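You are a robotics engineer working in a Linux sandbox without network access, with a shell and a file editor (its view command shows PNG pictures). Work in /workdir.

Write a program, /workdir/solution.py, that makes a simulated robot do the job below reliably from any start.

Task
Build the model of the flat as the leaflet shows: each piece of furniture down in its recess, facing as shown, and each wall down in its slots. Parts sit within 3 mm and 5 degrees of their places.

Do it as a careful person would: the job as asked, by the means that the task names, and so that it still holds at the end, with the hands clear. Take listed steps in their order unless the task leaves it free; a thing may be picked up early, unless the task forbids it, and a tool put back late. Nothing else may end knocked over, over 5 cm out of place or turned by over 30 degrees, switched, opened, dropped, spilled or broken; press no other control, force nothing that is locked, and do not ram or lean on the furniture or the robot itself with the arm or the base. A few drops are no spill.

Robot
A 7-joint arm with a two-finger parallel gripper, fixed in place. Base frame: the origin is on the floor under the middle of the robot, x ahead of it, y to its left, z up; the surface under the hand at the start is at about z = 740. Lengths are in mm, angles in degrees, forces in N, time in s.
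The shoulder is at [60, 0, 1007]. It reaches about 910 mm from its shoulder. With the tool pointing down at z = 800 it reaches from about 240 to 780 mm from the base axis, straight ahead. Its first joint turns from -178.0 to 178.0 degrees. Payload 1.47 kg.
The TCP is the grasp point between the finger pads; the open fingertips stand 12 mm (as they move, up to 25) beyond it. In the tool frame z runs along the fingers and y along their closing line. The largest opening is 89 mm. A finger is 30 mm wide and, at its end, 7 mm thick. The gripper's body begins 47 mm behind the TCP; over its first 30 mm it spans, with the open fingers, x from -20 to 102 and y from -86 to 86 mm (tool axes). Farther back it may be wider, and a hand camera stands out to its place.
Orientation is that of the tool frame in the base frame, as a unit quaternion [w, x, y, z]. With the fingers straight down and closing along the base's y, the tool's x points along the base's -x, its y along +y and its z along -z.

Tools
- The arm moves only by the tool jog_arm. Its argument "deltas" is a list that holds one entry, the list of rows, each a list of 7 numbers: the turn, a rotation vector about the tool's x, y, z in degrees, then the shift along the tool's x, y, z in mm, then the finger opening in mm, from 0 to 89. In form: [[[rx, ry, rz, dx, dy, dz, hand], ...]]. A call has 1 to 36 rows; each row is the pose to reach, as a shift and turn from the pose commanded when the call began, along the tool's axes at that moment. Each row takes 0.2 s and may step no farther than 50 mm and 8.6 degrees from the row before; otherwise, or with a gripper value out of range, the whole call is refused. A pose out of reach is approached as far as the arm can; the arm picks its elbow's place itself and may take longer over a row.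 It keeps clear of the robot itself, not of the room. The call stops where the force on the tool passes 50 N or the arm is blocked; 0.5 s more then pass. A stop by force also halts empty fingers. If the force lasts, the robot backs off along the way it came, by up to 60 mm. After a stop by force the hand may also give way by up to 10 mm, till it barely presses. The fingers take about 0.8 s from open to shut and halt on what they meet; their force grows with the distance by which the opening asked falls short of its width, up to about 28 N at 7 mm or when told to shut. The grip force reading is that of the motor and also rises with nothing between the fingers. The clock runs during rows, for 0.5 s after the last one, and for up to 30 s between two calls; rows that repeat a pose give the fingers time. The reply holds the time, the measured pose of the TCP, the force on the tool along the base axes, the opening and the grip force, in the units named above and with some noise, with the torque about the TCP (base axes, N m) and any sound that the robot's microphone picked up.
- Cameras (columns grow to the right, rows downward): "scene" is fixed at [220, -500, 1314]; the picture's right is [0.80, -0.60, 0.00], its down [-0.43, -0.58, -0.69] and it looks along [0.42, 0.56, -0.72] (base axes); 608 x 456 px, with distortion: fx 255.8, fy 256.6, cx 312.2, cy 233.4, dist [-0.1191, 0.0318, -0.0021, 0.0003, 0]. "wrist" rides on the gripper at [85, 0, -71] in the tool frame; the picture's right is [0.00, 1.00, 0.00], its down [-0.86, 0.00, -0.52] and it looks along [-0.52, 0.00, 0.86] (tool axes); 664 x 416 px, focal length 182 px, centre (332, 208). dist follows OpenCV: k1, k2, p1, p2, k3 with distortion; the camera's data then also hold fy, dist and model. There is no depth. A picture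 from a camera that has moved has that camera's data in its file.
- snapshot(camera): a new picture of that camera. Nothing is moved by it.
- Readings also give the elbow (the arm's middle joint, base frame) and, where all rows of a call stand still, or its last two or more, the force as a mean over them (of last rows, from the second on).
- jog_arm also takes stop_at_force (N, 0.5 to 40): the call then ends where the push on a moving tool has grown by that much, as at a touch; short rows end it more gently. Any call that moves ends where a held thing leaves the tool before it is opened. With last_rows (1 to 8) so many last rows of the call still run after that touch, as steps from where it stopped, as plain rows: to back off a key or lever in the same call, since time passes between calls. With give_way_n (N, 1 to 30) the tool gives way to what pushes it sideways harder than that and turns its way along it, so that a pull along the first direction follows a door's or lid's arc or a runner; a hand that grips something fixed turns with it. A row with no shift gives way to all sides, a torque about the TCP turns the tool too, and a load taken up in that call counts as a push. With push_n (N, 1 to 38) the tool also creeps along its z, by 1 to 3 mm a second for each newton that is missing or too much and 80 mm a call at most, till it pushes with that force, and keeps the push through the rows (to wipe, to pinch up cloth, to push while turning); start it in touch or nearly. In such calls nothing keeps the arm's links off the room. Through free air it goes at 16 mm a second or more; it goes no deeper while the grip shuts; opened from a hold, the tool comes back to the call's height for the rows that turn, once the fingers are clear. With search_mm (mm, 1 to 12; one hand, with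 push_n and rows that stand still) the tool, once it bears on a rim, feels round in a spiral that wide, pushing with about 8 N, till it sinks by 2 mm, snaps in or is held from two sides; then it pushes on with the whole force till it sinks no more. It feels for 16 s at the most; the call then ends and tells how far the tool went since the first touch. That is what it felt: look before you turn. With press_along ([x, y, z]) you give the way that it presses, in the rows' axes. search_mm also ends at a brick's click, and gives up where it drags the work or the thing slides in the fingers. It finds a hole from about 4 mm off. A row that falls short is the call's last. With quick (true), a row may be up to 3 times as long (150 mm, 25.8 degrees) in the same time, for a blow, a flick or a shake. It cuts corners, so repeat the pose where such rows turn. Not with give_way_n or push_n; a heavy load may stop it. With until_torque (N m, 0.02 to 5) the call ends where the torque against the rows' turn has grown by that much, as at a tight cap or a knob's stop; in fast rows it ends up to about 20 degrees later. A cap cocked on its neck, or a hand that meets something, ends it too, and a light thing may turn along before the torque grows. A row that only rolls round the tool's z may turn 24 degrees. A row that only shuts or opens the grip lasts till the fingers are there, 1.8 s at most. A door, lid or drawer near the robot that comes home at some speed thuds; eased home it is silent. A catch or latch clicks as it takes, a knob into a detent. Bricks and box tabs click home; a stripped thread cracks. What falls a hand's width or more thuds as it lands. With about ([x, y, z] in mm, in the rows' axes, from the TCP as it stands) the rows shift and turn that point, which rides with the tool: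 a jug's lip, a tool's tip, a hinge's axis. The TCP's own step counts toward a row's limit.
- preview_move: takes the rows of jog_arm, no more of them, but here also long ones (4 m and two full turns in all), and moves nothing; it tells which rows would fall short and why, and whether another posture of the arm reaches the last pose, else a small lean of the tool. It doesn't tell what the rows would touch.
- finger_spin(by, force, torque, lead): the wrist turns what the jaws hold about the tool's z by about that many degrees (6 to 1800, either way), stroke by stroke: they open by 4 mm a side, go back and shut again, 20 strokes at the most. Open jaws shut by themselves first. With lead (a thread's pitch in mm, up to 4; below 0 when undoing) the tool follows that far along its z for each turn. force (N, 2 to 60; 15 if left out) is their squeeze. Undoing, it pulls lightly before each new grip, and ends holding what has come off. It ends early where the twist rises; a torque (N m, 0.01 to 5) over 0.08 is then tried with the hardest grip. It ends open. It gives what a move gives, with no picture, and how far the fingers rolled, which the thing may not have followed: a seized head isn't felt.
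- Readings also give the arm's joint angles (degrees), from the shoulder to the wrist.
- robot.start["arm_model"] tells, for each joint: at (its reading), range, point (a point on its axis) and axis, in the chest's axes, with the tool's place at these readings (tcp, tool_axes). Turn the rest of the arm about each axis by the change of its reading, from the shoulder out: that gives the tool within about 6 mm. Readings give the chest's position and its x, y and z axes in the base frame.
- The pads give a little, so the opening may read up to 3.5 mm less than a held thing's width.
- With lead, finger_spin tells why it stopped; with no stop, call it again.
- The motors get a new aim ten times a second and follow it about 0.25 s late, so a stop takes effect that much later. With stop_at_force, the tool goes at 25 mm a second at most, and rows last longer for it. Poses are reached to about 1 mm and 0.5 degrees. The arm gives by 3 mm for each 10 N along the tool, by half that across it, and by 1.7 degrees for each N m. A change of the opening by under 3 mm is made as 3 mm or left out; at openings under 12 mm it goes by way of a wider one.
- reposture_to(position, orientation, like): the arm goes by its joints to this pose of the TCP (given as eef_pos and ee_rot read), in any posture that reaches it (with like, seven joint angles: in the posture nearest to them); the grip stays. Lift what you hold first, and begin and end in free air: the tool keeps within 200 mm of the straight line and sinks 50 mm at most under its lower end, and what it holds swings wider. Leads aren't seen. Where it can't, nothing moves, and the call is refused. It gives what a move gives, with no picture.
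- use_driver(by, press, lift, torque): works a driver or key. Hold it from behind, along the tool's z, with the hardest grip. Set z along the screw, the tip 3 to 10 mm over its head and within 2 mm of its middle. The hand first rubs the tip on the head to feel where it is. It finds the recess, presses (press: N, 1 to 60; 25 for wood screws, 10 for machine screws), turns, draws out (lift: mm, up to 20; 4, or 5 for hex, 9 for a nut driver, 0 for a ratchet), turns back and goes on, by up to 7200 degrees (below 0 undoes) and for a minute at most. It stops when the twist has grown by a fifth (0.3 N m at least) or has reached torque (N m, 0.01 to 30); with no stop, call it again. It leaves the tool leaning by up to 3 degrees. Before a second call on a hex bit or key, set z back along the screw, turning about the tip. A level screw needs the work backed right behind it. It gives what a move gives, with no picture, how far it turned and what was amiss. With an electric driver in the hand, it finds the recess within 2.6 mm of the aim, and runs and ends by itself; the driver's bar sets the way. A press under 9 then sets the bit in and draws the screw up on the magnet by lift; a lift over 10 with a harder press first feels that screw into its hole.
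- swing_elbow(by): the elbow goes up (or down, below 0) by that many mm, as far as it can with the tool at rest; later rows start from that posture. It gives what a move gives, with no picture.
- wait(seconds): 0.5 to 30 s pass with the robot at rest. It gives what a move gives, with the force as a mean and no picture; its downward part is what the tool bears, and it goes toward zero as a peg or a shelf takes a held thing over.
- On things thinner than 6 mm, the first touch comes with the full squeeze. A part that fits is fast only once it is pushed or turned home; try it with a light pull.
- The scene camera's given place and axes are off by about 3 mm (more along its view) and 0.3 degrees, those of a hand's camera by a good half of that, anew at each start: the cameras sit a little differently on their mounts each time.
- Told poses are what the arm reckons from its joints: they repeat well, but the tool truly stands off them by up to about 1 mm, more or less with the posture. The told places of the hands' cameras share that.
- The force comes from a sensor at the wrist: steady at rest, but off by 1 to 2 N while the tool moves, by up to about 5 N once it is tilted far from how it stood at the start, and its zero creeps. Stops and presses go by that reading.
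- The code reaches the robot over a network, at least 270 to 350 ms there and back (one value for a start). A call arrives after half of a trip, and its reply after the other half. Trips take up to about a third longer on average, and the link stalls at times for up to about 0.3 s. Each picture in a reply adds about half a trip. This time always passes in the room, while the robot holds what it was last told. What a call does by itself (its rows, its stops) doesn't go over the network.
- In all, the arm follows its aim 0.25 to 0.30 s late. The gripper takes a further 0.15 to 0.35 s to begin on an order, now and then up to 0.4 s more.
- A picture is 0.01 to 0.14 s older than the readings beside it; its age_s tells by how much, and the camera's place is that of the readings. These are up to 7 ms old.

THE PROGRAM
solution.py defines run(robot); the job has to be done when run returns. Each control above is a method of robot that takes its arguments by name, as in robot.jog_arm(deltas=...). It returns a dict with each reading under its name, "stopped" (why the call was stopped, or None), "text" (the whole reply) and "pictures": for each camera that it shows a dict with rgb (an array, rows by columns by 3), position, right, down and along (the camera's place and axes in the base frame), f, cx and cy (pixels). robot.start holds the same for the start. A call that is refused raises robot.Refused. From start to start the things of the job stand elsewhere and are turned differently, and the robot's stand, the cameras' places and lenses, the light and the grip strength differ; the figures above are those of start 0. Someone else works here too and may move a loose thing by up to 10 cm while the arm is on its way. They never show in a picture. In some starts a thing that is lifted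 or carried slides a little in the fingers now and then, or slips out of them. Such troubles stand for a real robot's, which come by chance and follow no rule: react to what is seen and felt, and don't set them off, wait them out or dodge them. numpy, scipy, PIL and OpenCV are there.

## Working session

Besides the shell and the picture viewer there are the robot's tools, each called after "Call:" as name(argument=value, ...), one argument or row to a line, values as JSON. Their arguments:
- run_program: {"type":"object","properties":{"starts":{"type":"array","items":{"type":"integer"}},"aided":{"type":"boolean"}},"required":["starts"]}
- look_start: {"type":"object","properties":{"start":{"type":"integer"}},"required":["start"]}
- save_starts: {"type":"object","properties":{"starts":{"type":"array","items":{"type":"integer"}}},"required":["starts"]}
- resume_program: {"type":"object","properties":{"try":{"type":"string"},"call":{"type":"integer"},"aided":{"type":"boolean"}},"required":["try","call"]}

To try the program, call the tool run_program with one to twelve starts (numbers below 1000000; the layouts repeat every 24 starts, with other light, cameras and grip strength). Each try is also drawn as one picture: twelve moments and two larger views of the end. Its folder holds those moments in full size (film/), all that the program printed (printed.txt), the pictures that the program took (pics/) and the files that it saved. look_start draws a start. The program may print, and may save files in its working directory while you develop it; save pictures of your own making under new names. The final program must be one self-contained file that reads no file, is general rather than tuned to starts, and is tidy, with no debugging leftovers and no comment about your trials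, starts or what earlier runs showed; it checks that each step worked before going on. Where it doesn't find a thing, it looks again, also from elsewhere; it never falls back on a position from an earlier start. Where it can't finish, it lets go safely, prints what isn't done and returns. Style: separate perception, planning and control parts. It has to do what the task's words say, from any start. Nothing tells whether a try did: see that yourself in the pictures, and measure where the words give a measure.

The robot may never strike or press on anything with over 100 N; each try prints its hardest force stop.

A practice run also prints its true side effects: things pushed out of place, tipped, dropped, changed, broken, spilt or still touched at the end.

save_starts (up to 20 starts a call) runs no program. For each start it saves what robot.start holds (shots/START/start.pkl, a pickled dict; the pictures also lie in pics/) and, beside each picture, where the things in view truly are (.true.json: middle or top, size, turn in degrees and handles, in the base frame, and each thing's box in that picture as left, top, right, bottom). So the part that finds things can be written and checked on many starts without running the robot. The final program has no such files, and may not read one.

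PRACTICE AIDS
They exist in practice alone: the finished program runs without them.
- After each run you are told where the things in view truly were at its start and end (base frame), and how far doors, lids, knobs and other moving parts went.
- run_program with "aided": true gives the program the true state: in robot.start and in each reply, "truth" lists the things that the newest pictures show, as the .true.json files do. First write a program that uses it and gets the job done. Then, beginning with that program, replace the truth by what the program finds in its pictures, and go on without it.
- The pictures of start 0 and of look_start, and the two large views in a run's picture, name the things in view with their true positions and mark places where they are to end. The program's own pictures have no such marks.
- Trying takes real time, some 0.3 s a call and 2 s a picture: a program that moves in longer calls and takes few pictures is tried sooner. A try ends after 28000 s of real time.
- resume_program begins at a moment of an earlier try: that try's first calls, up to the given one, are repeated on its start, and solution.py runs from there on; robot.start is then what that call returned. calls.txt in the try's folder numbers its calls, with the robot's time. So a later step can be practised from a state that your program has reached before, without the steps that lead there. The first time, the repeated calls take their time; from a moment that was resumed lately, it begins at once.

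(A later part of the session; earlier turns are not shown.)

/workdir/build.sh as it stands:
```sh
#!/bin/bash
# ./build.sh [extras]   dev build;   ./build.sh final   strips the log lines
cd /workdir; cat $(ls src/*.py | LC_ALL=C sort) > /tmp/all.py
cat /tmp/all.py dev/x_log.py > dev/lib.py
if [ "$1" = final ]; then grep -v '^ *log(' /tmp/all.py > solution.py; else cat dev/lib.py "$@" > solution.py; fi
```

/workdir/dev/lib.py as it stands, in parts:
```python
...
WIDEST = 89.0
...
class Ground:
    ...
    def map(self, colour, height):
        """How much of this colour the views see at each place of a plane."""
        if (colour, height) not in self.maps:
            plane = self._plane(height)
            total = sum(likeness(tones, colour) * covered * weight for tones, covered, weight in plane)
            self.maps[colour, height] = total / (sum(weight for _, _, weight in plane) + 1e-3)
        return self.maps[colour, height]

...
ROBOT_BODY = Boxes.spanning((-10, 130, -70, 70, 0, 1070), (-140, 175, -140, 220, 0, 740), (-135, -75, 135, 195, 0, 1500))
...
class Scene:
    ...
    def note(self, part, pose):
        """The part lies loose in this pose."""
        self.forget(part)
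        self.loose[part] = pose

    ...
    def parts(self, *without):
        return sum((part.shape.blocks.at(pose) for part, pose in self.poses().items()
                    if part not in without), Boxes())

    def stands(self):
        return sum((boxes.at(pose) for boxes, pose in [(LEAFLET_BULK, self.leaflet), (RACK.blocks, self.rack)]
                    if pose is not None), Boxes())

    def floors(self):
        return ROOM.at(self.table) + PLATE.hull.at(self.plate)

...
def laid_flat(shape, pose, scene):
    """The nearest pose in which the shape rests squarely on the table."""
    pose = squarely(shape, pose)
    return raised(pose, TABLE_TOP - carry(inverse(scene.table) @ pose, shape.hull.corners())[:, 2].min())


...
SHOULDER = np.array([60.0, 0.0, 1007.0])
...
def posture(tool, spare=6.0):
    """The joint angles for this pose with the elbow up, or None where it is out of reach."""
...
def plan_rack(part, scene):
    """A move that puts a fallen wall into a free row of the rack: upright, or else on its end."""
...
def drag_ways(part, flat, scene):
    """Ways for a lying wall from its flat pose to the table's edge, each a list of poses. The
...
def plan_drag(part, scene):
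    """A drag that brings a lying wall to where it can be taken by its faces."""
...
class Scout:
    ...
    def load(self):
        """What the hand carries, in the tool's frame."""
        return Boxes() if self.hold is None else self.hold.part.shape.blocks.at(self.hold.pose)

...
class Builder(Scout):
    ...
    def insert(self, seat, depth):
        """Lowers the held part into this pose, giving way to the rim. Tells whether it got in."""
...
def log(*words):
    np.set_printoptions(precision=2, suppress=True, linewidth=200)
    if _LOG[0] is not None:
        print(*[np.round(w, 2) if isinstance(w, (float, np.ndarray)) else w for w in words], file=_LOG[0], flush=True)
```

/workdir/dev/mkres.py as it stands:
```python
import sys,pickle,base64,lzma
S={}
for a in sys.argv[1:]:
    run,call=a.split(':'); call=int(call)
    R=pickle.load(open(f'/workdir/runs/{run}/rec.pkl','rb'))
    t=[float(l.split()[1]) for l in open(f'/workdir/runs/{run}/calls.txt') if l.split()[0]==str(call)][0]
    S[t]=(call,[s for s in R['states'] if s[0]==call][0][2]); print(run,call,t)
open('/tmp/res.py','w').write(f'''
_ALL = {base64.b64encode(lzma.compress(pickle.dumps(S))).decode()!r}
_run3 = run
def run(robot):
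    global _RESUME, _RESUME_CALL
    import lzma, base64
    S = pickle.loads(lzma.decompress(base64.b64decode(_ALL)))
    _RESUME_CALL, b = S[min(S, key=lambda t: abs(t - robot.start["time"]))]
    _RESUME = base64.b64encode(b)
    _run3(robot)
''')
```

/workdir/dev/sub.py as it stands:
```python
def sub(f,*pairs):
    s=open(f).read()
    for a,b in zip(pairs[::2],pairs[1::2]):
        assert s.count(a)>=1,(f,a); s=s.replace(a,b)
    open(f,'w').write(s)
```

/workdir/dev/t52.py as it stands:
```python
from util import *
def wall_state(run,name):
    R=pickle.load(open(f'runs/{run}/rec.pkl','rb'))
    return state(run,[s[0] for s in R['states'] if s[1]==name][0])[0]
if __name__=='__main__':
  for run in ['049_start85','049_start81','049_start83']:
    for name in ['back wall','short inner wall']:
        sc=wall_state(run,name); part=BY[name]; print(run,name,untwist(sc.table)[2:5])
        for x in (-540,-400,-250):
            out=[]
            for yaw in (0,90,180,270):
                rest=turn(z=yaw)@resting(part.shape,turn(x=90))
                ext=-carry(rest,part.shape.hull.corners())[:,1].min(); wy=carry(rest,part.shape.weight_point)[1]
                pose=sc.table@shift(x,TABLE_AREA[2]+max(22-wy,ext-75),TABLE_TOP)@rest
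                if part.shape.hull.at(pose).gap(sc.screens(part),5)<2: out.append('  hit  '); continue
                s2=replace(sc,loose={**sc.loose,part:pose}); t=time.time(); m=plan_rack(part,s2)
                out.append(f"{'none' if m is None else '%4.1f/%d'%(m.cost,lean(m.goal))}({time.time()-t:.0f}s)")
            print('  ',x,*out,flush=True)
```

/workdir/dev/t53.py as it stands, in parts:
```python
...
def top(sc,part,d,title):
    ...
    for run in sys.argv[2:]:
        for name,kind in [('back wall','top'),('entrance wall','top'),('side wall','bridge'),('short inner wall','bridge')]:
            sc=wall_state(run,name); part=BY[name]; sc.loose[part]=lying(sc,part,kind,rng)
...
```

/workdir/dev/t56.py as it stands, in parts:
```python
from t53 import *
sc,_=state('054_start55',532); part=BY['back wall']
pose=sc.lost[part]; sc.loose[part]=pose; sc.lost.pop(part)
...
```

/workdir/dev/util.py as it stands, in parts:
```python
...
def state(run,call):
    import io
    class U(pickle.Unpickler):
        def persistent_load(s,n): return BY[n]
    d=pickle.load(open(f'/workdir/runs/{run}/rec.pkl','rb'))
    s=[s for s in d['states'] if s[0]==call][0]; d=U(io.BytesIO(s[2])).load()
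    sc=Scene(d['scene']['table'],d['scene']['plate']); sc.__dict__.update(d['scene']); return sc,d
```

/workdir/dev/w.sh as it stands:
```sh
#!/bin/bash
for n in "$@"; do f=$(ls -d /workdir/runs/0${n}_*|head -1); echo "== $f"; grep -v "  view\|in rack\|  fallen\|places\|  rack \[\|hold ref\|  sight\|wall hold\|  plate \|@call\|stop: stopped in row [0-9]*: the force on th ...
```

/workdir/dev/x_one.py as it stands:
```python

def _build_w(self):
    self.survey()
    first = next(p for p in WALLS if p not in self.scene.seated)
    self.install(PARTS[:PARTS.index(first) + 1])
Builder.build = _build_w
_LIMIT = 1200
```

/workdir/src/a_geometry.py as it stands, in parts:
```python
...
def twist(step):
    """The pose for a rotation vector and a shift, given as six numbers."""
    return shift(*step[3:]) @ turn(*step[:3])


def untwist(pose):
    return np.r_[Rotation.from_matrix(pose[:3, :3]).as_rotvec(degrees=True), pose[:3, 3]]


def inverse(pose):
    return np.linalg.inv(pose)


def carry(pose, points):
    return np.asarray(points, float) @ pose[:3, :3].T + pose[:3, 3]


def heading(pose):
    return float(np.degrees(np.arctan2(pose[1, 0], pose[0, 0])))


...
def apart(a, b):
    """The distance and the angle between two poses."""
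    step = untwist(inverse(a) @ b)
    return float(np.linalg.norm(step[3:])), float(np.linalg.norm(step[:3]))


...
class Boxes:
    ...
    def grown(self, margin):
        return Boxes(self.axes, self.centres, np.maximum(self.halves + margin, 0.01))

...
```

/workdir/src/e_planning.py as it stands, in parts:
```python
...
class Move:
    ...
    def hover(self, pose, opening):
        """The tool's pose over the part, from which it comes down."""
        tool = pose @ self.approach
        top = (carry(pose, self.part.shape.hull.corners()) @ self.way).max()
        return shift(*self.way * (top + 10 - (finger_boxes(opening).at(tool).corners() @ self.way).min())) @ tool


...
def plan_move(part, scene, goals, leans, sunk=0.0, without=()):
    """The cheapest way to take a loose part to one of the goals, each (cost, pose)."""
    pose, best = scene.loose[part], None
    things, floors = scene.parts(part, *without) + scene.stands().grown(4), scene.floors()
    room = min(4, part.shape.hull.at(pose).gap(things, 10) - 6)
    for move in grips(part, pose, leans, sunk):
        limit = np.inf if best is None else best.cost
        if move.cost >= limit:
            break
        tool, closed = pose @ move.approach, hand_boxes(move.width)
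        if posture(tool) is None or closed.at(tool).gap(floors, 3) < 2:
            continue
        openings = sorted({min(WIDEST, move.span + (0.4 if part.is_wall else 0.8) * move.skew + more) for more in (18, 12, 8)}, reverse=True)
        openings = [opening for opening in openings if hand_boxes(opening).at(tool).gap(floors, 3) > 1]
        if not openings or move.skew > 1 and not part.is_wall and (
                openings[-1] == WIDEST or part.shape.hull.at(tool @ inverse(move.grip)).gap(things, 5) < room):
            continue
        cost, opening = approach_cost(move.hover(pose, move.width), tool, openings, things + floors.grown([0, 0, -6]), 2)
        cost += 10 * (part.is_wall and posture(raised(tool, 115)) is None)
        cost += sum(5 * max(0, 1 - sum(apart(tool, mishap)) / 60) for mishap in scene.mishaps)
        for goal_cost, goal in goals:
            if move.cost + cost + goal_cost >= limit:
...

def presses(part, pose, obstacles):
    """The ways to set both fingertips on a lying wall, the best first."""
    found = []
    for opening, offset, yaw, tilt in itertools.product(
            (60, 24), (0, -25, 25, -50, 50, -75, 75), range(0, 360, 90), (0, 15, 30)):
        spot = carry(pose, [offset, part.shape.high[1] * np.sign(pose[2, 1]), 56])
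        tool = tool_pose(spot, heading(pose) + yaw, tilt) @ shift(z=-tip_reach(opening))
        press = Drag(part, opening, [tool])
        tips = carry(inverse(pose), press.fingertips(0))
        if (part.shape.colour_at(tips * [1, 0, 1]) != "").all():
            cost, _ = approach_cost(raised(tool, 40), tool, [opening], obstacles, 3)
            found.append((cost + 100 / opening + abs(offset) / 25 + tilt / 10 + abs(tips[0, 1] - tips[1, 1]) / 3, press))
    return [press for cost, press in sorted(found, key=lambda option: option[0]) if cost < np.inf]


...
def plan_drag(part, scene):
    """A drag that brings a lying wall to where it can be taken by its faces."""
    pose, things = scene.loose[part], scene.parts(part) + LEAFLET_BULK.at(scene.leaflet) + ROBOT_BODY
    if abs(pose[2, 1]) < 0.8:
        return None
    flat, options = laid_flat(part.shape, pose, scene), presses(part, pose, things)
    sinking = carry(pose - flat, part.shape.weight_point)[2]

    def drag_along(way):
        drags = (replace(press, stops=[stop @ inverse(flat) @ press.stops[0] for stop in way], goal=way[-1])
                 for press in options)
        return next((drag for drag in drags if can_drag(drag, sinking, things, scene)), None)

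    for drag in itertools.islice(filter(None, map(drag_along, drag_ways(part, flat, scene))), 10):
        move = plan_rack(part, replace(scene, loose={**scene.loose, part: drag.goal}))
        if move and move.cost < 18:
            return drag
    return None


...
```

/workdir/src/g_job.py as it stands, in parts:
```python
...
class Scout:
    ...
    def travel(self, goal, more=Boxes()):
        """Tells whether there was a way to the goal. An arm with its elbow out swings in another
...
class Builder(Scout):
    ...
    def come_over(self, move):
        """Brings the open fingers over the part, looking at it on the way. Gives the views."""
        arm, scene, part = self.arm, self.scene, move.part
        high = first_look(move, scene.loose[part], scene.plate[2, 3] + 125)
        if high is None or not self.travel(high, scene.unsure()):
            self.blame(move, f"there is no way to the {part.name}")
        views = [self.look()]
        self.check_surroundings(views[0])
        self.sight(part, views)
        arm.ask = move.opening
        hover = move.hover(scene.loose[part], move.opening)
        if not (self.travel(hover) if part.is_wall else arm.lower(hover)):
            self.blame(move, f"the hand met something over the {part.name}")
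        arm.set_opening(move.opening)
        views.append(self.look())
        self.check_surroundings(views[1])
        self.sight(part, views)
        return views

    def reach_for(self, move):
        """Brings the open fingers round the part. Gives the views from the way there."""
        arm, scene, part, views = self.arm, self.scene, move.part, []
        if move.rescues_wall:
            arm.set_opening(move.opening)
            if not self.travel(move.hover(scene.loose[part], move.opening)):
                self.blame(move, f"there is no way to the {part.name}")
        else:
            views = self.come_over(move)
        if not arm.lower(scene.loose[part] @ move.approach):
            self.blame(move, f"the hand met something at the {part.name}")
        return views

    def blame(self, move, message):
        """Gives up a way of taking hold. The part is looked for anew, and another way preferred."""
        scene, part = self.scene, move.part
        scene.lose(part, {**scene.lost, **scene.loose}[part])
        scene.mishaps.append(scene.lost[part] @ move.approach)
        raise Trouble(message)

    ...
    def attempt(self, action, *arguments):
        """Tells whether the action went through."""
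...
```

```bash
cd /workdir && cat > dev/t58.py <<'EOF'
from t53 import *
sc,_=state('054_start55',532); part=BY['back wall']
pose=sc.lost[part]; sc.note(part,pose)
print('robot in table frame',carry(inverse(sc.table),SHOULDER), untwist(inverse(sc.table)@sc.rack))
flat=laid_flat(part.shape,pose,sc)
for way in list(drag_ways(part,flat,sc))[:20]:
    t=time.time(); m=plan_rack(part,replace(sc,loose={**sc.loose,part:way[-1]}))
    print(untwist(inverse(sc.table)@way[2])[3:],round(heading(way[2])-heading(flat)),m and (round(m.cost,1),np.round(m.grip[:3,3]),np.round(posture(way[-1]@m.approach))),round(time.time()-t,1),flush=True)
EOF
python dev/t58.py; grep -n "def laid_flat" -A12 src/*.py | cut -d- -f3- | head -20
```

```text
robot in table frame [  -7.71 -525.58  239.95] [   0.01    0.    -86.56 -337.09   16.79  -19.28]
[-329.1 -134.   -24.3] 29 None 8.7
[-294.56 -134.    -24.3 ] 29 (np.float64(26.5), array([145.,  -0.,  -3.]), array([ 59.,  84.,   0., 126., 106., 137.,  69.])) 9.0
[-260.01 -134.    -24.3 ] 29 (np.float64(26.5), array([148.,  -0.,  93.]), array([ 104.,   59.,    0.,   73.,   -6.,  106., -109.])) 4.3
[-225.47 -134.    -24.3 ] 29 (np.float64(26.5), array([148.,  -0.,  93.]), array([ 102.,   53.,    0.,   84.,   -8.,  100., -110.])) 4.3
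[-363.65 -134.    -24.3 ] 29 None 8.5
[-190.92 -134.    -24.3 ] 29 (np.float64(22.8), array([117.,  -0.,  95.]), array([ 105.,   44.,    0.,  100.,  -24.,   87., -107.])) 4.4
[-398.19 -134.    -24.3 ] 29 None 8.4
[-432.74 -134.    -24.3 ] 29 None 8.5
[-467.28 -134.    -24.3 ] 29 None 8.2
[-501.83 -134.    -24.3 ] 29 None 8.1
[-345.45 -241.9   -24.3 ] 299 (np.float64(15.3), array([-149.,    0.,   -2.]), array([ 37.,  35.,   0., 157., 105.,  81.,  75.])) 7.9
[-380.  -241.9  -24.3] 299 (np.float64(21.0), array([-149.,    0.,   -2.]), array([ 42.,  82.,   0., 124.,  93., 128.,  73.])) 8.7
[-414.55 -241.9   -24.3 ] 299 (np.float64(21.0), array([-149.,    0.,   -2.]), array([ 51.,  81.,   0., 124., 101., 132.,  73.])) 8.6
[-449.09 -241.9   -24.3 ] 299 None 8.9
[-483.64 -241.9   -24.3 ] 299 None 9.0
[-518.18 -241.9   -24.3 ] 299 None 8.8
[-552.73 -241.9   -24.3 ] 299 None 8.8
[-345.45 -140.1   -24.3 ] 119 (np.float64(12.6), array([149.,  -0., 108.]), array([ 32.,  48.,   0., 150.,  96.,  92.,  72.])) 3.0
[-396.35 -134.    -24.3 ] 209 (np.float64(16.5), array([-156.,    0.,   95.]), array([ 56.,  47.,   0., 145., 100.,  92.,  78.])) 3.4
[-361.81 -134.    -24.3 ] 209 (np.float64(16.5), array([-156.,    0.,   95.]), array([ 48.,  47.,   0., 145.,  93.,  91.,  78.])) 3.3
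src/d_tumbled.py:150:def laid_flat(shape, pose, scene):
    """The nearest pose in which the shape rests squarely on the table."""
    pose = squarely(shape, pose)
    return raised(pose, TABLE_TOP - carry(inverse(scene.table) @ pose, shape.hull.corners())[:, 2].min())


def spot_fallen(part, point, last_pose, views, scene):
    """A sighting of a part that lies anyhow near the point, or None."""
    shape, evidence, screens = part.shape, Evidence(part, views, scene), scene.screens(part)
    middle = shift(*shape.hull.centres[0])

    def best_of(poses):
        found = [examine(shape, pose, views, screens, TOPPLED, (7, 5, 3, 2, 1.5)) for pose in poses]
```

```bash
cd /workdir && sed -i 's/drag_ways(part, flat, scene))), 10):/drag_ways(part, flat, scene))), 24):/' src/e_planning.py && python dev/mkres.py 048_start55:518 056_start53:529 && ./build.sh dev/x_rec.py dev/x_one.py /tmp/res.py && (python dev/t11.py 0 1 2 3 4 5 6 7 8 9 10 11 > /tmp/p1.txt & python dev/t11.py 12 13 14 15 16 17 18 19 20 21 22 23 > /tmp/p2.txt; wait); cat /tmp/p1.txt /tmp/p2.txt | grep -c .; grep -c NONE /tmp/p1.txt /tmp/p2.txt; grep NONE /tmp/p1.txt /tmp/p2.txt | cut -c1-300
```

```text
048_start55 518 969.7
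056_start53 529 1058.3
24
/tmp/p1.txt:0
/tmp/p2.txt:0
```

Call:
resume_program(
  try="056_start53",
  call=529,
)

```text
start 53: the program ran to its end; ended at 1249 s after 79 calls; force stops 0; side effects: none; picture: runs/058_start53/film.png
truly, at the start (base frame, mm): model sofa middle [370.0, -189.0, 757.0], turned -113.0 degrees; model coffee table middle [278.0, -143.0, 751.0], turned 141.0 degrees; model tv unit middle [295.0, -18.0, 765.0], turned -101.0 degrees; model bed middle [475.0, -324.0, 760.0], turned -83.0 degrees; model bathtub middle [498.0, -236.0, 754.0], turned -153.0 degrees; model washstand middle [303.0, -333.0, 760.0], turned 21.0 degrees; model desk middle [626.0, -413.0, 765.0], turned -39.0 degrees; model kitchen island middle [496.0, -167.0, 761.0], turned 3.0 degrees; model kitchen counter middle [652.0, -257.0, 761.0], turned -147.0 degrees; model larder middle [444.0, -504.0, 783.0], turned -150.0 degrees; model wardrobe middle [342.0, -427.0, 781.0], turned -55.0 degrees; model long inner wall middle [515.0, 339.0, 798.0], turned 18.0 degrees; model short inner wall middle [527.0, 301.0, 798.0], turned 18.0 degrees; model entrance wall middle [490.0, 415.0, 798.0], turned 18.0 degrees; model side wall middle [502.0, 377.0, 798.0], turned 18.0 degrees; model back wall middle [466.0, 491.0, 798.0], turned 18.0 degrees
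truly, at the end (base frame, mm): model sofa middle [399.0, 40.0, 778.0], turned -180.0 degrees; model coffee table middle [398.0, 115.0, 773.0], turned -39.0 degrees; model tv unit middle [393.0, 187.0, 786.0], turned 0.0 degrees; model bed middle [543.0, -72.0, 781.0], turned -90.0 degrees; model bathtub middle [386.0, -80.0, 775.0], turned 0.0 degrees; model washstand middle [363.0, -10.0, 781.0], turned 90.0 degrees; model desk middle [572.0, -12.0, 786.0], turned -90.0 degrees; model kitchen island middle [508.0, 155.0, 782.0], turned 90.0 degrees; model kitchen counter middle [572.0, 136.0, 782.0], turned -90.0 degrees; model larder middle [548.0, 35.0, 804.0], turned -180.0 degrees; model wardrobe middle [448.0, -69.0, 802.0], turned 90.0 degrees; model long inner wall middle [468.0, 15.0, 805.0], turned 0.0 degrees; model short inner wall middle [428.0, -44.0, 805.0], turned -90.0 degrees; model entrance wall middle [490.0, 415.0, 798.0], turned 18.0 degrees; model side wall middle [468.0, -103.0, 805.0], turned 0.0 degrees; model back wall middle [466.0, 491.0, 798.0], turned 18.0 degrees
Not in place: entrance wall, balcony wall, back wall
```

```bash
cd /workdir && dev/w.sh 58 | head -40
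```

```text
== /workdir/runs/058_start53
 swing by rows
 swing by rows
 found again side wall [ 89.99 -1.67 -1.67 302.04 -140.8 742.74]
 move side wall aside 12.0
 grip 5.9 of 6.0 [ 0.1 -0.96 1.88] tilt 89.97 [-116.39 0. 73.64]
 swing by rows
 rack 0 0.6 [ 0. -0.2 1.7]
 seated 1.4 1.2 0.4 0.7 0.4 0.6 0.5 0.5 0.3 0.4 0.5 0.5 0.4
 found again side wall [ -0. 0.01 17.6 478.86 370.04 747.89]
 move side wall seat 2.0
 grip 5.9 of 6.0 [0.48 0.3 0.59] tilt 0.26 [23.99 0. 94.63]
 insert -0.4 [-0.21 -0.05 0.15 0.49 -0.32 -0.41] [-0.38 0.34 0.95]
 seated 0.7
```

Call:
resume_program(
  try="048_start55",
  call=518,
)

```text
start 55: the program ran to its end; ended at 1977 s after 307 calls; force stops 0; side effects: none; picture: runs/059_start55/film.png
truly, at the start (base frame, mm): model sofa middle [510.0, 95.0, 757.0], turned 24.0 degrees; model coffee table middle [746.0, 130.0, 751.0], turned 104.0 degrees; model tv unit middle [704.0, 71.0, 765.0], turned -162.0 degrees; model bed middle [614.0, 164.0, 760.0], turned 42.0 degrees; model bathtub middle [824.0, -20.0, 754.0], turned 83.0 degrees; model washstand middle [718.0, 343.0, 760.0], turned -19.0 degrees; model desk middle [758.0, 14.0, 765.0], turned 59.0 degrees; model kitchen island middle [372.0, 168.0, 761.0], turned -31.0 degrees; model kitchen counter middle [819.0, 245.0, 761.0], turned -153.0 degrees; model larder middle [697.0, 247.0, 783.0], turned -81.0 degrees; model wardrobe middle [792.0, 72.0, 781.0], turned -123.0 degrees; model long inner wall middle [256.0, 576.0, 798.0], turned 48.0 degrees; model short inner wall middle [286.0, 550.0, 798.0], turned 48.0 degrees; model entrance wall middle [196.0, 629.0, 798.0], turned 48.0 degrees; model side wall middle [226.0, 603.0, 798.0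], turned 48.0 degrees; model back wall middle [137.0, 682.0, 798.0], turned 48.0 degrees
truly, at the end (base frame, mm): model sofa middle [396.0, 311.0, 778.0], turned -135.0 degrees; model coffee table middle [341.0, 363.0, 773.0], turned 104.0 degrees; model bed middle [576.0, 333.0, 781.0], turned -45.0 degrees; model bathtub middle [472.0, 216.0, 775.0], turned 45.0 degrees; model kitchen island middle [391.0, 469.0, 782.0], turned 135.0 degrees; model kitchen counter middle [450.0, 499.0, 782.0], turned -45.0 degrees; model larder middle [505.0, 412.0, 804.0], turned -135.0 degrees; model wardrobe middle [507.0, 268.0, 802.0], turned 135.0 degrees; model long inner wall middle [462.0, 342.0, 805.0], turned 45.0 degrees; model short inner wall middle [476.0, 271.0, 805.0], turned -45.0 degrees; model entrance wall middle [329.0, 475.0, 805.0], turned 45.0 degrees; model side wall middle [546.0, 258.0, 805.0], turned -135.0 degrees; model back wall middle [52.0, 471.0, 743.0], turned -23.0 degrees; model balcony wall middle [350.0, 279.0, 805.0], turned -45.0 degrees; wall holder middle [211.0, 616.0, 754.0], turned -42.0 degrees; model base middle [437.0, 366.0, 753.0], turned -45.0 degrees
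```

```bash
cd /workdir && dev/w.sh 59 | head -60
```

```text
== /workdir/runs/059_start55
 found again back wall [ 16.61 -118.9 -118.71 308.05 619.57 770.9 ]
 move back wall drag aside
 touch 0.4 [-0.4 -0.5 0.7]
 dragged [ -0.62 0.28 -15.8 ] [-0.48 -0.02 -0.42] 60.2
 found again back wall [-80.18 -10.53 -3.42 100.62 470.72 753.55]
 move back wall drag aside
 touch 8.93 [-0.8 -0.6 0. ]
 dragged [-0.83 1.37 -9.87] [-1.69 -1.1 7.28] 60.2
 found again back wall [-78.5 10.38 -20.92 39.7 426.72 737.37]
 move back wall drag aside
 touch 6.58 [-0.5 0.5 -0.1]
 dragged [ 0.5 2.27 -5.22] [0.27 0.19 6.32] 60.2
 found again back wall [-88.86 16.74 -16.74 36.59 424.44 742.69]
 move back wall drag aside
 touch 0.61 [-0.4 -0.1 -0.2]
 dragged [-0.42 1.69 0.31] [ 0.22 -0.73 7.33] 60.5
 found again back wall [-88.85 16.84 -16.84 36.5 424.64 742.71]
 move back wall drag aside
 touch 0.49 [-0.2 0. -0.2]
 dragged [0.18 2.19 0.29] [ 0.21 -0.66 7.39] 60.5
 found again back wall [-88.83 16.97 -16.97 36.42 425.19 742.62]
 move back wall drag aside
 touch 0.68 [-0.5 0. 0. ]
 dragged [0.98 2.29 0.48] [0.25 1.19 5.95] 60.2
 found again back wall [-88.81 17.12 -17.12 35.85 425.64 742.59]
 move back wall drag aside
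 touch 0.71 [-0.6 0.1 0. ]
 dragged [0.58 2.19 0.51] [ 0.05 -0.22 7.52] 60.2
 found again back wall [-88.81 17.15 -17.15 35.42 425.11 742.76]
 move back wall drag aside
 touch 0.44 [-0.4 0.3 -0.2]
 dragged [0.48 2.09 0.54] [0.89 1.2 6.32] 60.2
 found again back wall [-88.77 17.45 -17.45 34.58 425.46 742.75]
 move back wall drag aside
 touch 0.45 [-0.4 0.1 0.2]
 dragged [0.58 2.29 0.25] [0.56 0.27 7.3 ] 60.5
 found again back wall [-88.74 17.62 -17.62 33.74 424.92 742.71]
 move back wall drag aside
 touch 0.79 [-0.6 0.5 0. ]
 dragged [0.58 2.19 0.39] [ 0.63 -0.03 7.37] 60.5
 found again back wall [-88.72 17.79 -17.79 33.01 425.49 742.66]
 move back wall drag aside
 touch 0.64 [-0.6 0.7 0. ]
 dragged [0.38 1.89 0.34] [0.29 0.01 7.67] 60.5
 found again back wall [-88.71 17.87 -17.87 32.63 425.44 742.44]
 move back wall drag aside
 touch 0.76 [-0.2 0.6 -0.1]
 dragged [0.18 1.69 0.56] [0.05 0.69 6.61] 60.2
 found again back wall [-88.66 18.16 -18.16 32.18 425.29 742.72]
 move back wall drag aside
 touch 0.58 [0.1 0.4 0.2]
 dragged [0.18 2.09 0.28] [1.13 1.12 6.24] 60.2
TROUBLE out of time
```

```bash
cd /workdir && cat > dev/t59.py <<'EOF'
from t53 import *
run=sys.argv[1]; part=BY[sys.argv[2]]
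R=pickle.load(open(f'runs/{run}/rec.pkl','rb'))
found=[np.array(l.split('[')[1].split(']')[0].split(),float) for l in open(f'runs/{run}/log.txt') if 'found again' in l]
ims=[]
for k in map(int,sys.argv[3:]):
    sc,_=state(run,R['states'][k][0]); sc.note(part,twist(found[k])); t=time.time(); d=plan_drag(part,sc)
    ims.append(cv2.resize(top(sc,part,d,f'{k} {time.time()-t:.0f}s'),None,fx=1.3,fy=1.3)); print(k,[ (np.round(untwist(inverse(sc.table)@s)[3:5]),round(heading(s))) for s in d.stops],d.opening,flush=True)
cv2.imwrite('/tmp/a.png',np.vstack([np.hstack(ims[i:i+2]) for i in range(0,len(ims),2)]))
EOF
python dev/t59.py 059_start55 "back wall" 0 1 2 4
```

```text
0 [(array([-319.,  115.]), 106), (array([-319.,  115.]), 106), (array([-345., -186.]), 45)] 60
1 [(array([-354., -129.]), 94), (array([-354., -129.]), 94), (array([-346., -186.]), 44)] 60
2 [(array([-347., -189.]), 69), (array([-347., -189.]), 69), (array([-346., -187.]), 45)] 60
4 [(array([-347., -190.]), 69), (array([-347., -190.]), 69), (array([-345., -186.]), 45)] 60
```

View /tmp/a.png

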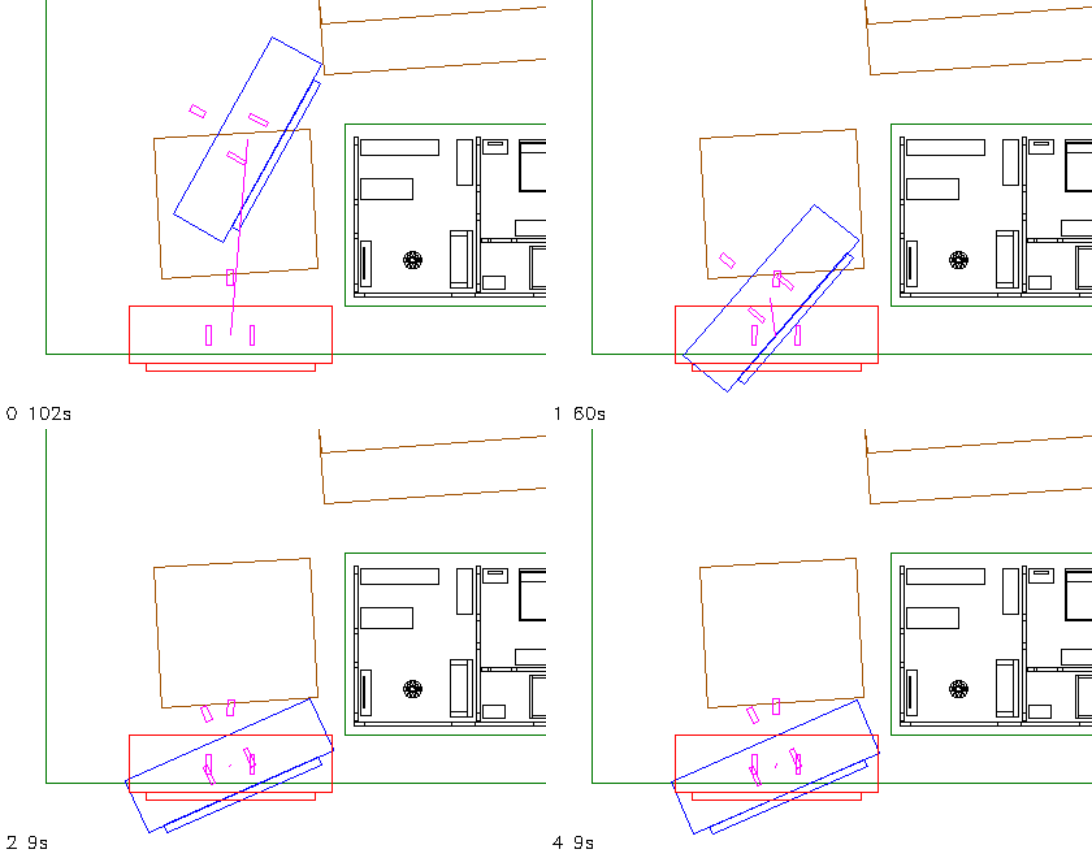

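```bash
cd /workdir && python - <<'EOF'
import sys; sys.path.insert(0,'dev')
from sub import sub
sub('src/e_planning.py',
'''def presses(part, pose, obstacles):
    """The ways to set both fingertips on a lying wall, the best first."""
    found = []
    for opening, offset, yaw, tilt in itertools.product(
            (60, 24), (0, -25, 25, -50, 50, -75, 75), range(0, 360, 90), (0, 15, 30)):
''','''def presses(part, pose, obstacles, lever):
    """The ways to set both fingertips on a lying wall about this far from its middle, the best first."""
    found = []
    for opening, offset, yaw, tilt in itertools.product(
            (60, 24), range(-100, 101, 25), range(0, 360, 90), (0, 15, 30)):
''',
'''            found.append((cost + 100 / opening + abs(offset) / 25 + tilt / 10 + abs(tips[0, 1] - tips[1, 1]) / 3, press))
''','''            cost += 100 / opening + abs(abs(offset) - lever) / 25 + tilt / 10 + abs(tips[0, 1] - tips[1, 1]) / 3
            found.append((cost, press))
''',
'''    """A drag that brings a lying wall to where it can be taken by its faces."""
''','''    """A drag that brings a lying wall to where it can be taken by its faces. It is drawn along
    by its middle, but turned on the spot by an end."""
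''',
'''    flat, options = laid_flat(part.shape, pose, scene), presses(part, pose, things)
    sinking = carry(pose - flat, part.shape.weight_point)[2]

    def drag_along(way):
        drags = (replace(press, stops=[stop @ inverse(flat) @ press.stops[0] for stop in way], goal=way[-1])
                 for press in options)
''','''    flat, middle = laid_flat(part.shape, pose, scene), part.shape.weight_point
    drawing, turning = (presses(part, pose, things, lever) for lever in (0, 100))
    sinking = carry(pose - flat, middle)[2]

    def drag_along(way):
        on_the_spot = np.linalg.norm(carry(way[-1] - flat, middle)) < 2 * apart(flat, way[-1])[1]
        drags = (replace(press, stops=[stop @ inverse(flat) @ press.stops[0] for stop in way], goal=way[-1])
                 for press in (turning if on_the_spot else drawing))
''')
EOF
grep -n "@call" runs/059_start55/log.txt | head -4;
```

```text
2:  @call 518 cpu 1 wall 0
19:  @call 541 cpu 131 wall 178
36:  @call 563 cpu 223 wall 311
59:  @call 605 cpu 287 wall 435
```

```bash
cd /workdir && python dev/mkres.py 059_start55:563 && ./build.sh dev/x_rec.py dev/x_one.py /tmp/res.py
```

```text
059_start55 563 1124.5
```

Call:
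resume_program(
  try="059_start55",
  call=563,
)

```text
start 55: the program ran to its end; ended at 1777 s after 187 calls; force stops 0; side effects: none; picture: runs/060_start55/film.png
truly, at the start (base frame, mm): model sofa middle [510.0, 95.0, 757.0], turned 24.0 degrees; model coffee table middle [746.0, 130.0, 751.0], turned 104.0 degrees; model tv unit middle [704.0, 71.0, 765.0], turned -162.0 degrees; model bed middle [614.0, 164.0, 760.0], turned 42.0 degrees; model bathtub middle [824.0, -20.0, 754.0], turned 83.0 degrees; model washstand middle [718.0, 343.0, 760.0], turned -19.0 degrees; model desk middle [758.0, 14.0, 765.0], turned 59.0 degrees; model kitchen island middle [372.0, 168.0, 761.0], turned -31.0 degrees; model kitchen counter middle [819.0, 245.0, 761.0], turned -153.0 degrees; model larder middle [697.0, 247.0, 783.0], turned -81.0 degrees; model wardrobe middle [792.0, 72.0, 781.0], turned -123.0 degrees; model long inner wall middle [256.0, 576.0, 798.0], turned 48.0 degrees; model short inner wall middle [286.0, 550.0, 798.0], turned 48.0 degrees; model entrance wall middle [196.0, 629.0, 798.0], turned 48.0 degrees; model side wall middle [226.0, 603.0, 798.0], turned 48.0 degrees; model back wall middle [137.0, 682.0, 798.0], turned 48.0 degrees
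truly, at the end (base frame, mm): model sofa middle [396.0, 311.0, 778.0], turned -135.0 degrees; model coffee table middle [341.0, 363.0, 773.0], turned 104.0 degrees; model bed middle [576.0, 333.0, 781.0], turned -45.0 degrees; model bathtub middle [472.0, 216.0, 775.0], turned 45.0 degrees; model kitchen island middle [391.0, 469.0, 782.0], turned 135.0 degrees; model kitchen counter middle [450.0, 499.0, 782.0], turned -45.0 degrees; model larder middle [505.0, 412.0, 804.0], turned -135.0 degrees; model wardrobe middle [507.0, 268.0, 802.0], turned 135.0 degrees; model long inner wall middle [462.0, 342.0, 805.0], turned 45.0 degrees; model short inner wall middle [476.0, 271.0, 805.0], turned -45.0 degrees; model entrance wall middle [329.0, 475.0, 805.0], turned 45.0 degrees; model side wall middle [546.0, 258.0, 805.0], turned -135.0 degrees; model back wall middle [55.0, 474.0, 743.0], turned -43.0 degrees; model balcony wall middle [350.0, 279.0, 805.0], turned -45.0 degrees; model base middle [437.0, 366.0, 753.0], turned -45.0 degrees; wall holder middle [211.0, 616.0, 754.0], turned -42.0 degrees
Not in place: back wall
```

```bash
cd /workdir && dev/w.sh 60 | head -50
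```

```text
== /workdir/runs/060_start55
 found again back wall [-78.66 10.29 -20.98 39.59 426.48 737.17]
 move back wall drag aside
 touch 6.81 [-0.7 -0.1 -0.2]
 dragged [0.66 1.25 3.81] [-0.2 -2.15 7.78] 60.5
 found again back wall [ 33.59 107.46 107.46 34.88 444.21 742.69]
 move back wall drag aside
 touch 0.31 [-0.3 0.2 -0.2]
 dragged [-0.97 1.31 0.21] [-0.98 -1.48 7.28] 60.5
 found again back wall [ 33.67 107.41 107.41 35.97 443.94 742.62]
 move back wall drag aside
 touch 0.78 [-0.2 0.1 -0.1]
 dragged [0.43 2.26 0.28] [-0.39 0.24 7.88] 60.5
 found again back wall [ 40.4 102.01 102.01 20.16 437.35 742.66]
 move back wall aside 16.1
 stop: out of reach [ 0.1 0. -0.8]
TROUBLE the hand met something at the back wall
 found again back wall [ 40.36 102.04 102.04 20.43 437.07 742.66]
 move back wall aside 16.2
 stop: out of reach [-0.1 0.1 -0.6]
TROUBLE the arm stopped on its way: out of reach
 move back wall aside 16.2
 stop: out of reach [-0.1 -0.2 -0.6]
TROUBLE the arm stopped on its way: out of reach
 move back wall aside 16.2
 stop: out of reach [-0.1 0.1 -0.4]
TROUBLE the arm stopped on its way: out of reach
 move back wall aside 16.2
 stop: out of reach [ 0.2 0.1 -1. ]
TROUBLE the arm stopped on its way: out of reach
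 move back wall aside 16.2
 stop: out of reach [-0.2 -0.2 -0.4]
TROUBLE the arm stopped on its way: out of reach
 move back wall aside 16.2
 stop: out of reach [-0.1 0.1 -0.6]
TROUBLE the arm stopped on its way: out of reach
 move back wall aside 16.2
 stop: out of reach [-0.2 0.1 -0.5]
TROUBLE the arm stopped on its way: out of reach
 move back wall aside 16.2
 stop: out of reach [-0.2 0. -0.7]
TROUBLE the arm stopped on its way: out of reach
 move back wall aside 16.2
 stop: out of reach [-0.2 0.3 -0.4]
TROUBLE the arm stopped on its way: out of reach
 move back wall aside 16.2
 stop: out of reach [-0.4 0.2 -0.4]
TROUBLE the arm stopped on its way: out of reach
 move back wall aside 16.2
 stop: out of reach [-0.1 0.2 -0.5]
```

```bash
cd /workdir && python - <<'EOF'
import sys; sys.path.insert(0,'dev')
from sub import sub
sub('src/e_planning.py',
'''    things, floors = scene.parts(part, *without) + scene.stands().grown(4), scene.floors()
''','''    things, floors = scene.parts(part, *without) + scene.stands().grown(4) + ROBOT_BODY.grown(25), scene.floors()
''',
'''        openings = sorted({min(WIDEST, move.span + (0.4 if part.is_wall else 0.8) * move.skew + more) for more in (18, 12, 8)}, reverse=True)
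''','''        needed = move.span + (0.4 if part.is_wall else 0.8) * move.skew
        openings = sorted({min(WIDEST, needed + more) for more in (18, 12, 8)}, reverse=True)
''')
sub('src/g_job.py',
'''            if not self.travel(move.hover(scene.loose[part], move.opening)):
                self.blame(move, f"there is no way to the {part.name}")
''','''            hover = move.hover(scene.loose[part], move.opening)
            if not self.attempt(self.travel, hover) or apart(arm.aim, hover)[0] > 1:
                self.blame(move, f"there is no way to the {part.name}")
''')
EOF
./build.sh dev/x_rec.py; sed -i 's/\[:20\]/[:34]/' dev/t58.py; python dev/t58.py | sed 's/np.float64//;s/array//g' | tr -s ' '
```

```text
robot in table frame [ -7.71 -525.58 239.95] [ 0.01 0. -86.56 -337.09 16.79 -19.28]
[-329.1 -134. -24.3] 29 None 9.9
[-294.56 -134. -24.3 ] 29 None 10.1
[-260.01 -134. -24.3 ] 29 ((26.5), ([148., -0., 93.]), ([ 104., 59., 0., 73., -6., 106., -109.])) 5.0
[-225.47 -134. -24.3 ] 29 ((26.5), ([148., -0., 93.]), ([ 102., 53., 0., 84., -8., 100., -110.])) 5.0
[-363.65 -134. -24.3 ] 29 None 9.6
[-190.92 -134. -24.3 ] 29 ((22.8), ([117., -0., 95.]), ([ 105., 44., 0., 100., -24., 87., -107.])) 5.2
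[-398.19 -134. -24.3 ] 29 None 9.7
[-432.74 -134. -24.3 ] 29 None 9.7
[-467.28 -134. -24.3 ] 29 None 9.4
[-501.83 -134. -24.3 ] 29 None 9.4
[-345.45 -241.9 -24.3 ] 299 None 9.9
[-380. -241.9 -24.3] 299 None 9.7
[-414.55 -241.9 -24.3 ] 299 None 9.9
[-449.09 -241.9 -24.3 ] 299 None 10.1
[-483.64 -241.9 -24.3 ] 299 None 10.0
[-518.18 -241.9 -24.3 ] 299 None 9.7
[-552.73 -241.9 -24.3 ] 299 None 9.9
[-345.45 -140.1 -24.3 ] 119 None 10.2
[-396.35 -134. -24.3 ] 209 ((22.9), ([-117., 0., 105.]), ([ 71., 17., 0., 150., 107., 50., 104.])) 4.6
[-361.81 -134. -24.3 ] 209 None 10.1
[-327.26 -134. -24.3 ] 209 None 10.3
[-430.9 -134. -24.3] 209 None 9.6
[-292.72 -134. -24.3 ] 209 None 10.7
[-380. -140.1 -24.3] 119 None 9.5
[-465.44 -134. -24.3 ] 209 None 9.4
[-414.55 -140.1 -24.3 ] 119 None 10.1
[-499.99 -134. -24.3 ] 209 None 9.7
[-449.09 -140.1 -24.3 ] 119 None 9.7
[-534.53 -134. -24.3 ] 209 None 9.4
[-483.64 -140.1 -24.3 ] 119 None 9.7
[-569.08 -134. -24.3 ] 209 ((26.5), ([-148., 0., 93.]), ([ 92., 34., 0., 123., 96., 51., -49.])) 4.6
[-518.18 -140.1 -24.3 ] 119 None 9.5
[-603.63 -134. -24.3 ] 209 ((26.5), ([-148., 0., 93.]), ([ 95., 36., 0., 118., 97., 50., -46.])) 4.6
[-552.73 -140.1 -24.3 ] 119 None 9.8
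```

```bash
cd /workdir && python - <<'EOF'
import sys; sys.path.insert(0,'dev')
from sub import sub
sub('src/e_planning.py',
'''    for drag in itertools.islice(filter(None, map(drag_along, drag_ways(part, flat, scene))), 24):
        move = plan_rack(part, replace(scene, loose={**scene.loose, part: drag.goal}))
        if move and move.cost < 18:
            return drag
    return None
''','''    best, least = None, np.inf
    for drag in itertools.islice(filter(None, map(drag_along, drag_ways(part, flat, scene))), 24):
        move = plan_rack(part, replace(scene, loose={**scene.loose, part: drag.goal}))
        if move and move.cost < least:
            best, least = drag, move.cost
        if least < 18:
            break
    return best
''')
EOF
python dev/mkres.py 048_start55:518 && sed -i 's/_LIMIT = 1200/_LIMIT = 2000/' dev/x_one.py && ./build.sh dev/x_rec.py dev/x_one.py /tmp/res.py; for r in runs/027_* runs/043_* runs/049_*; do n=$(grep -c "TROUBLE" $r/log.txt); w=$(grep "found again.*wall" $r/log.txt | wc -l); echo -n "${r#runs/}:$n/$w "; done
```

```text
048_start55 518 969.7
027_start49:0/0 027_start51:10/5 027_start53:4/3 027_start55:1/0 043_start57:3/2 043_start59:6/3 043_start61:4/2 043_start63:0/0 043_start65:1/1 043_start67:1/0 043_start69:9/6 043_start71:1/0 043_start73:3/0 043_start75:1/0 043_start77:1/0 043_start79:4/2 049_start80:2/1 049_start81:2/0 049_start82:2/1 049_start83:3/1 049_start84:2/1 049_start85:6/3 049_start86:1/0 049_start87:3/0 049_start88:7/5 049_start89:1/0 049_start90:6/0 049_start91:0/0 
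```

Call:
resume_program(
  try="048_start55",
  call=518,
)

```text
start 55: the program ran to its end; ended at 1045 s after 21 calls; force stops 0; side effects: none; picture: runs/061_start55/film.png
truly, at the start (base frame, mm): model sofa middle [510.0, 95.0, 757.0], turned 24.0 degrees; model coffee table middle [746.0, 130.0, 751.0], turned 104.0 degrees; model tv unit middle [704.0, 71.0, 765.0], turned -162.0 degrees; model bed middle [614.0, 164.0, 760.0], turned 42.0 degrees; model bathtub middle [824.0, -20.0, 754.0], turned 83.0 degrees; model washstand middle [718.0, 343.0, 760.0], turned -19.0 degrees; model desk middle [758.0, 14.0, 765.0], turned 59.0 degrees; model kitchen island middle [372.0, 168.0, 761.0], turned -31.0 degrees; model kitchen counter middle [819.0, 245.0, 761.0], turned -153.0 degrees; model larder middle [697.0, 247.0, 783.0], turned -81.0 degrees; model wardrobe middle [792.0, 72.0, 781.0], turned -123.0 degrees; model long inner wall middle [256.0, 576.0, 798.0], turned 48.0 degrees; model short inner wall middle [286.0, 550.0, 798.0], turned 48.0 degrees; model entrance wall middle [196.0, 629.0, 798.0], turned 48.0 degrees; model side wall middle [226.0, 603.0, 798.0], turned 48.0 degrees; model back wall middle [137.0, 682.0, 798.0], turned 48.0 degrees
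truly, at the end (base frame, mm): model sofa middle [396.0, 311.0, 778.0], turned -135.0 degrees; model bed middle [576.0, 333.0, 781.0], turned -45.0 degrees; model bathtub middle [472.0, 216.0, 775.0], turned 45.0 degrees; model kitchen island middle [391.0, 469.0, 782.0], turned 135.0 degrees; model kitchen counter middle [450.0, 499.0, 782.0], turned -45.0 degrees; model larder middle [505.0, 412.0, 804.0], turned -135.0 degrees; model wardrobe middle [507.0, 268.0, 802.0], turned 135.0 degrees; model long inner wall middle [462.0, 342.0, 805.0], turned 45.0 degrees; model short inner wall middle [476.0, 271.0, 805.0], turned -45.0 degrees; model entrance wall middle [329.0, 475.0, 805.0], turned 45.0 degrees; model side wall middle [546.0, 258.0, 805.0], turned -135.0 degrees; model back wall middle [169.0, 458.0, 763.0], turned 55.0 degrees; model balcony wall middle [350.0, 279.0, 805.0], turned -45.0 degrees; wall holder middle [211.0, 616.0, 754.0], turned -42.0 degrees; model base middle [437.0, 366.0, 753.0], turned -45.0 degrees
Not in place: back wall
```

```bash
cd /workdir && dev/w.sh 61 | head -50
```

```text
== /workdir/runs/061_start55
 found again back wall [ 16.59 -118.73 -118.82 307.98 619.6 770.61]
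 move back wall drag aside
 touch 0.35 [-0.6 -0.2 0.6]
 dragged [ 0.29 0.91 -3.35] [-0.54 -0.22 3.79] 60.2
TROUBLE the back wall isn't to be found
TROUBLE the back wall isn't to be found
TROUBLE the back wall isn't to be found
```

```bash
cd /workdir && tail -22 runs/061_start55/log.txt | cut -c1-170; tail -5 runs/061_start55/calls.txt; ls runs/061_start55/pics | tail -4
```

```text
  view 0
  view 1
  in rack [ -6.     0.    -0.   -19.96   1.24   0.07] 0.09 0.14
  in rack [ -6.     0.    -0.   -19.96   1.24   0.07] 0.09 0.14
   places [(np.float64(0.59), 371.0, 654.0, 762.0)]
  view 2
  view 3
  view 4
   fallen 0.97 0.95 0.99 90
   fallen 0.97 0.95 0.99 90
  found again back wall [  16.59 -118.73 -118.82  307.98  619.6   770.61]
  move back wall drag aside
    stop: stopped in row 14: the force on the tool changed by as much as was asked; the commanded pose now lies on the r [-0.6 -0.2  0.6]
  touch 0.35 [-0.6 -0.2  0.6]
  dragged [ 0.29  0.91 -3.35] [-0.54 -0.22  3.79] 60.2
back wall
  @call 539 cpu 243 wall 288
TROUBLE the back wall isn't to be found
TROUBLE the back wall isn't to be found
back wall
  @call 539 cpu 293 wall 339
TROUBLE the back wall isn't to be found
535 1031.5 s jog_arm
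536 1035.1 s jog_arm
537 1041.4 s jog_arm
538 1043.1 s jog_arm
539 1045.1 s jog_arm
582_wrist.json
582_wrist.png
586_wrist.json
586_wrist.png
```

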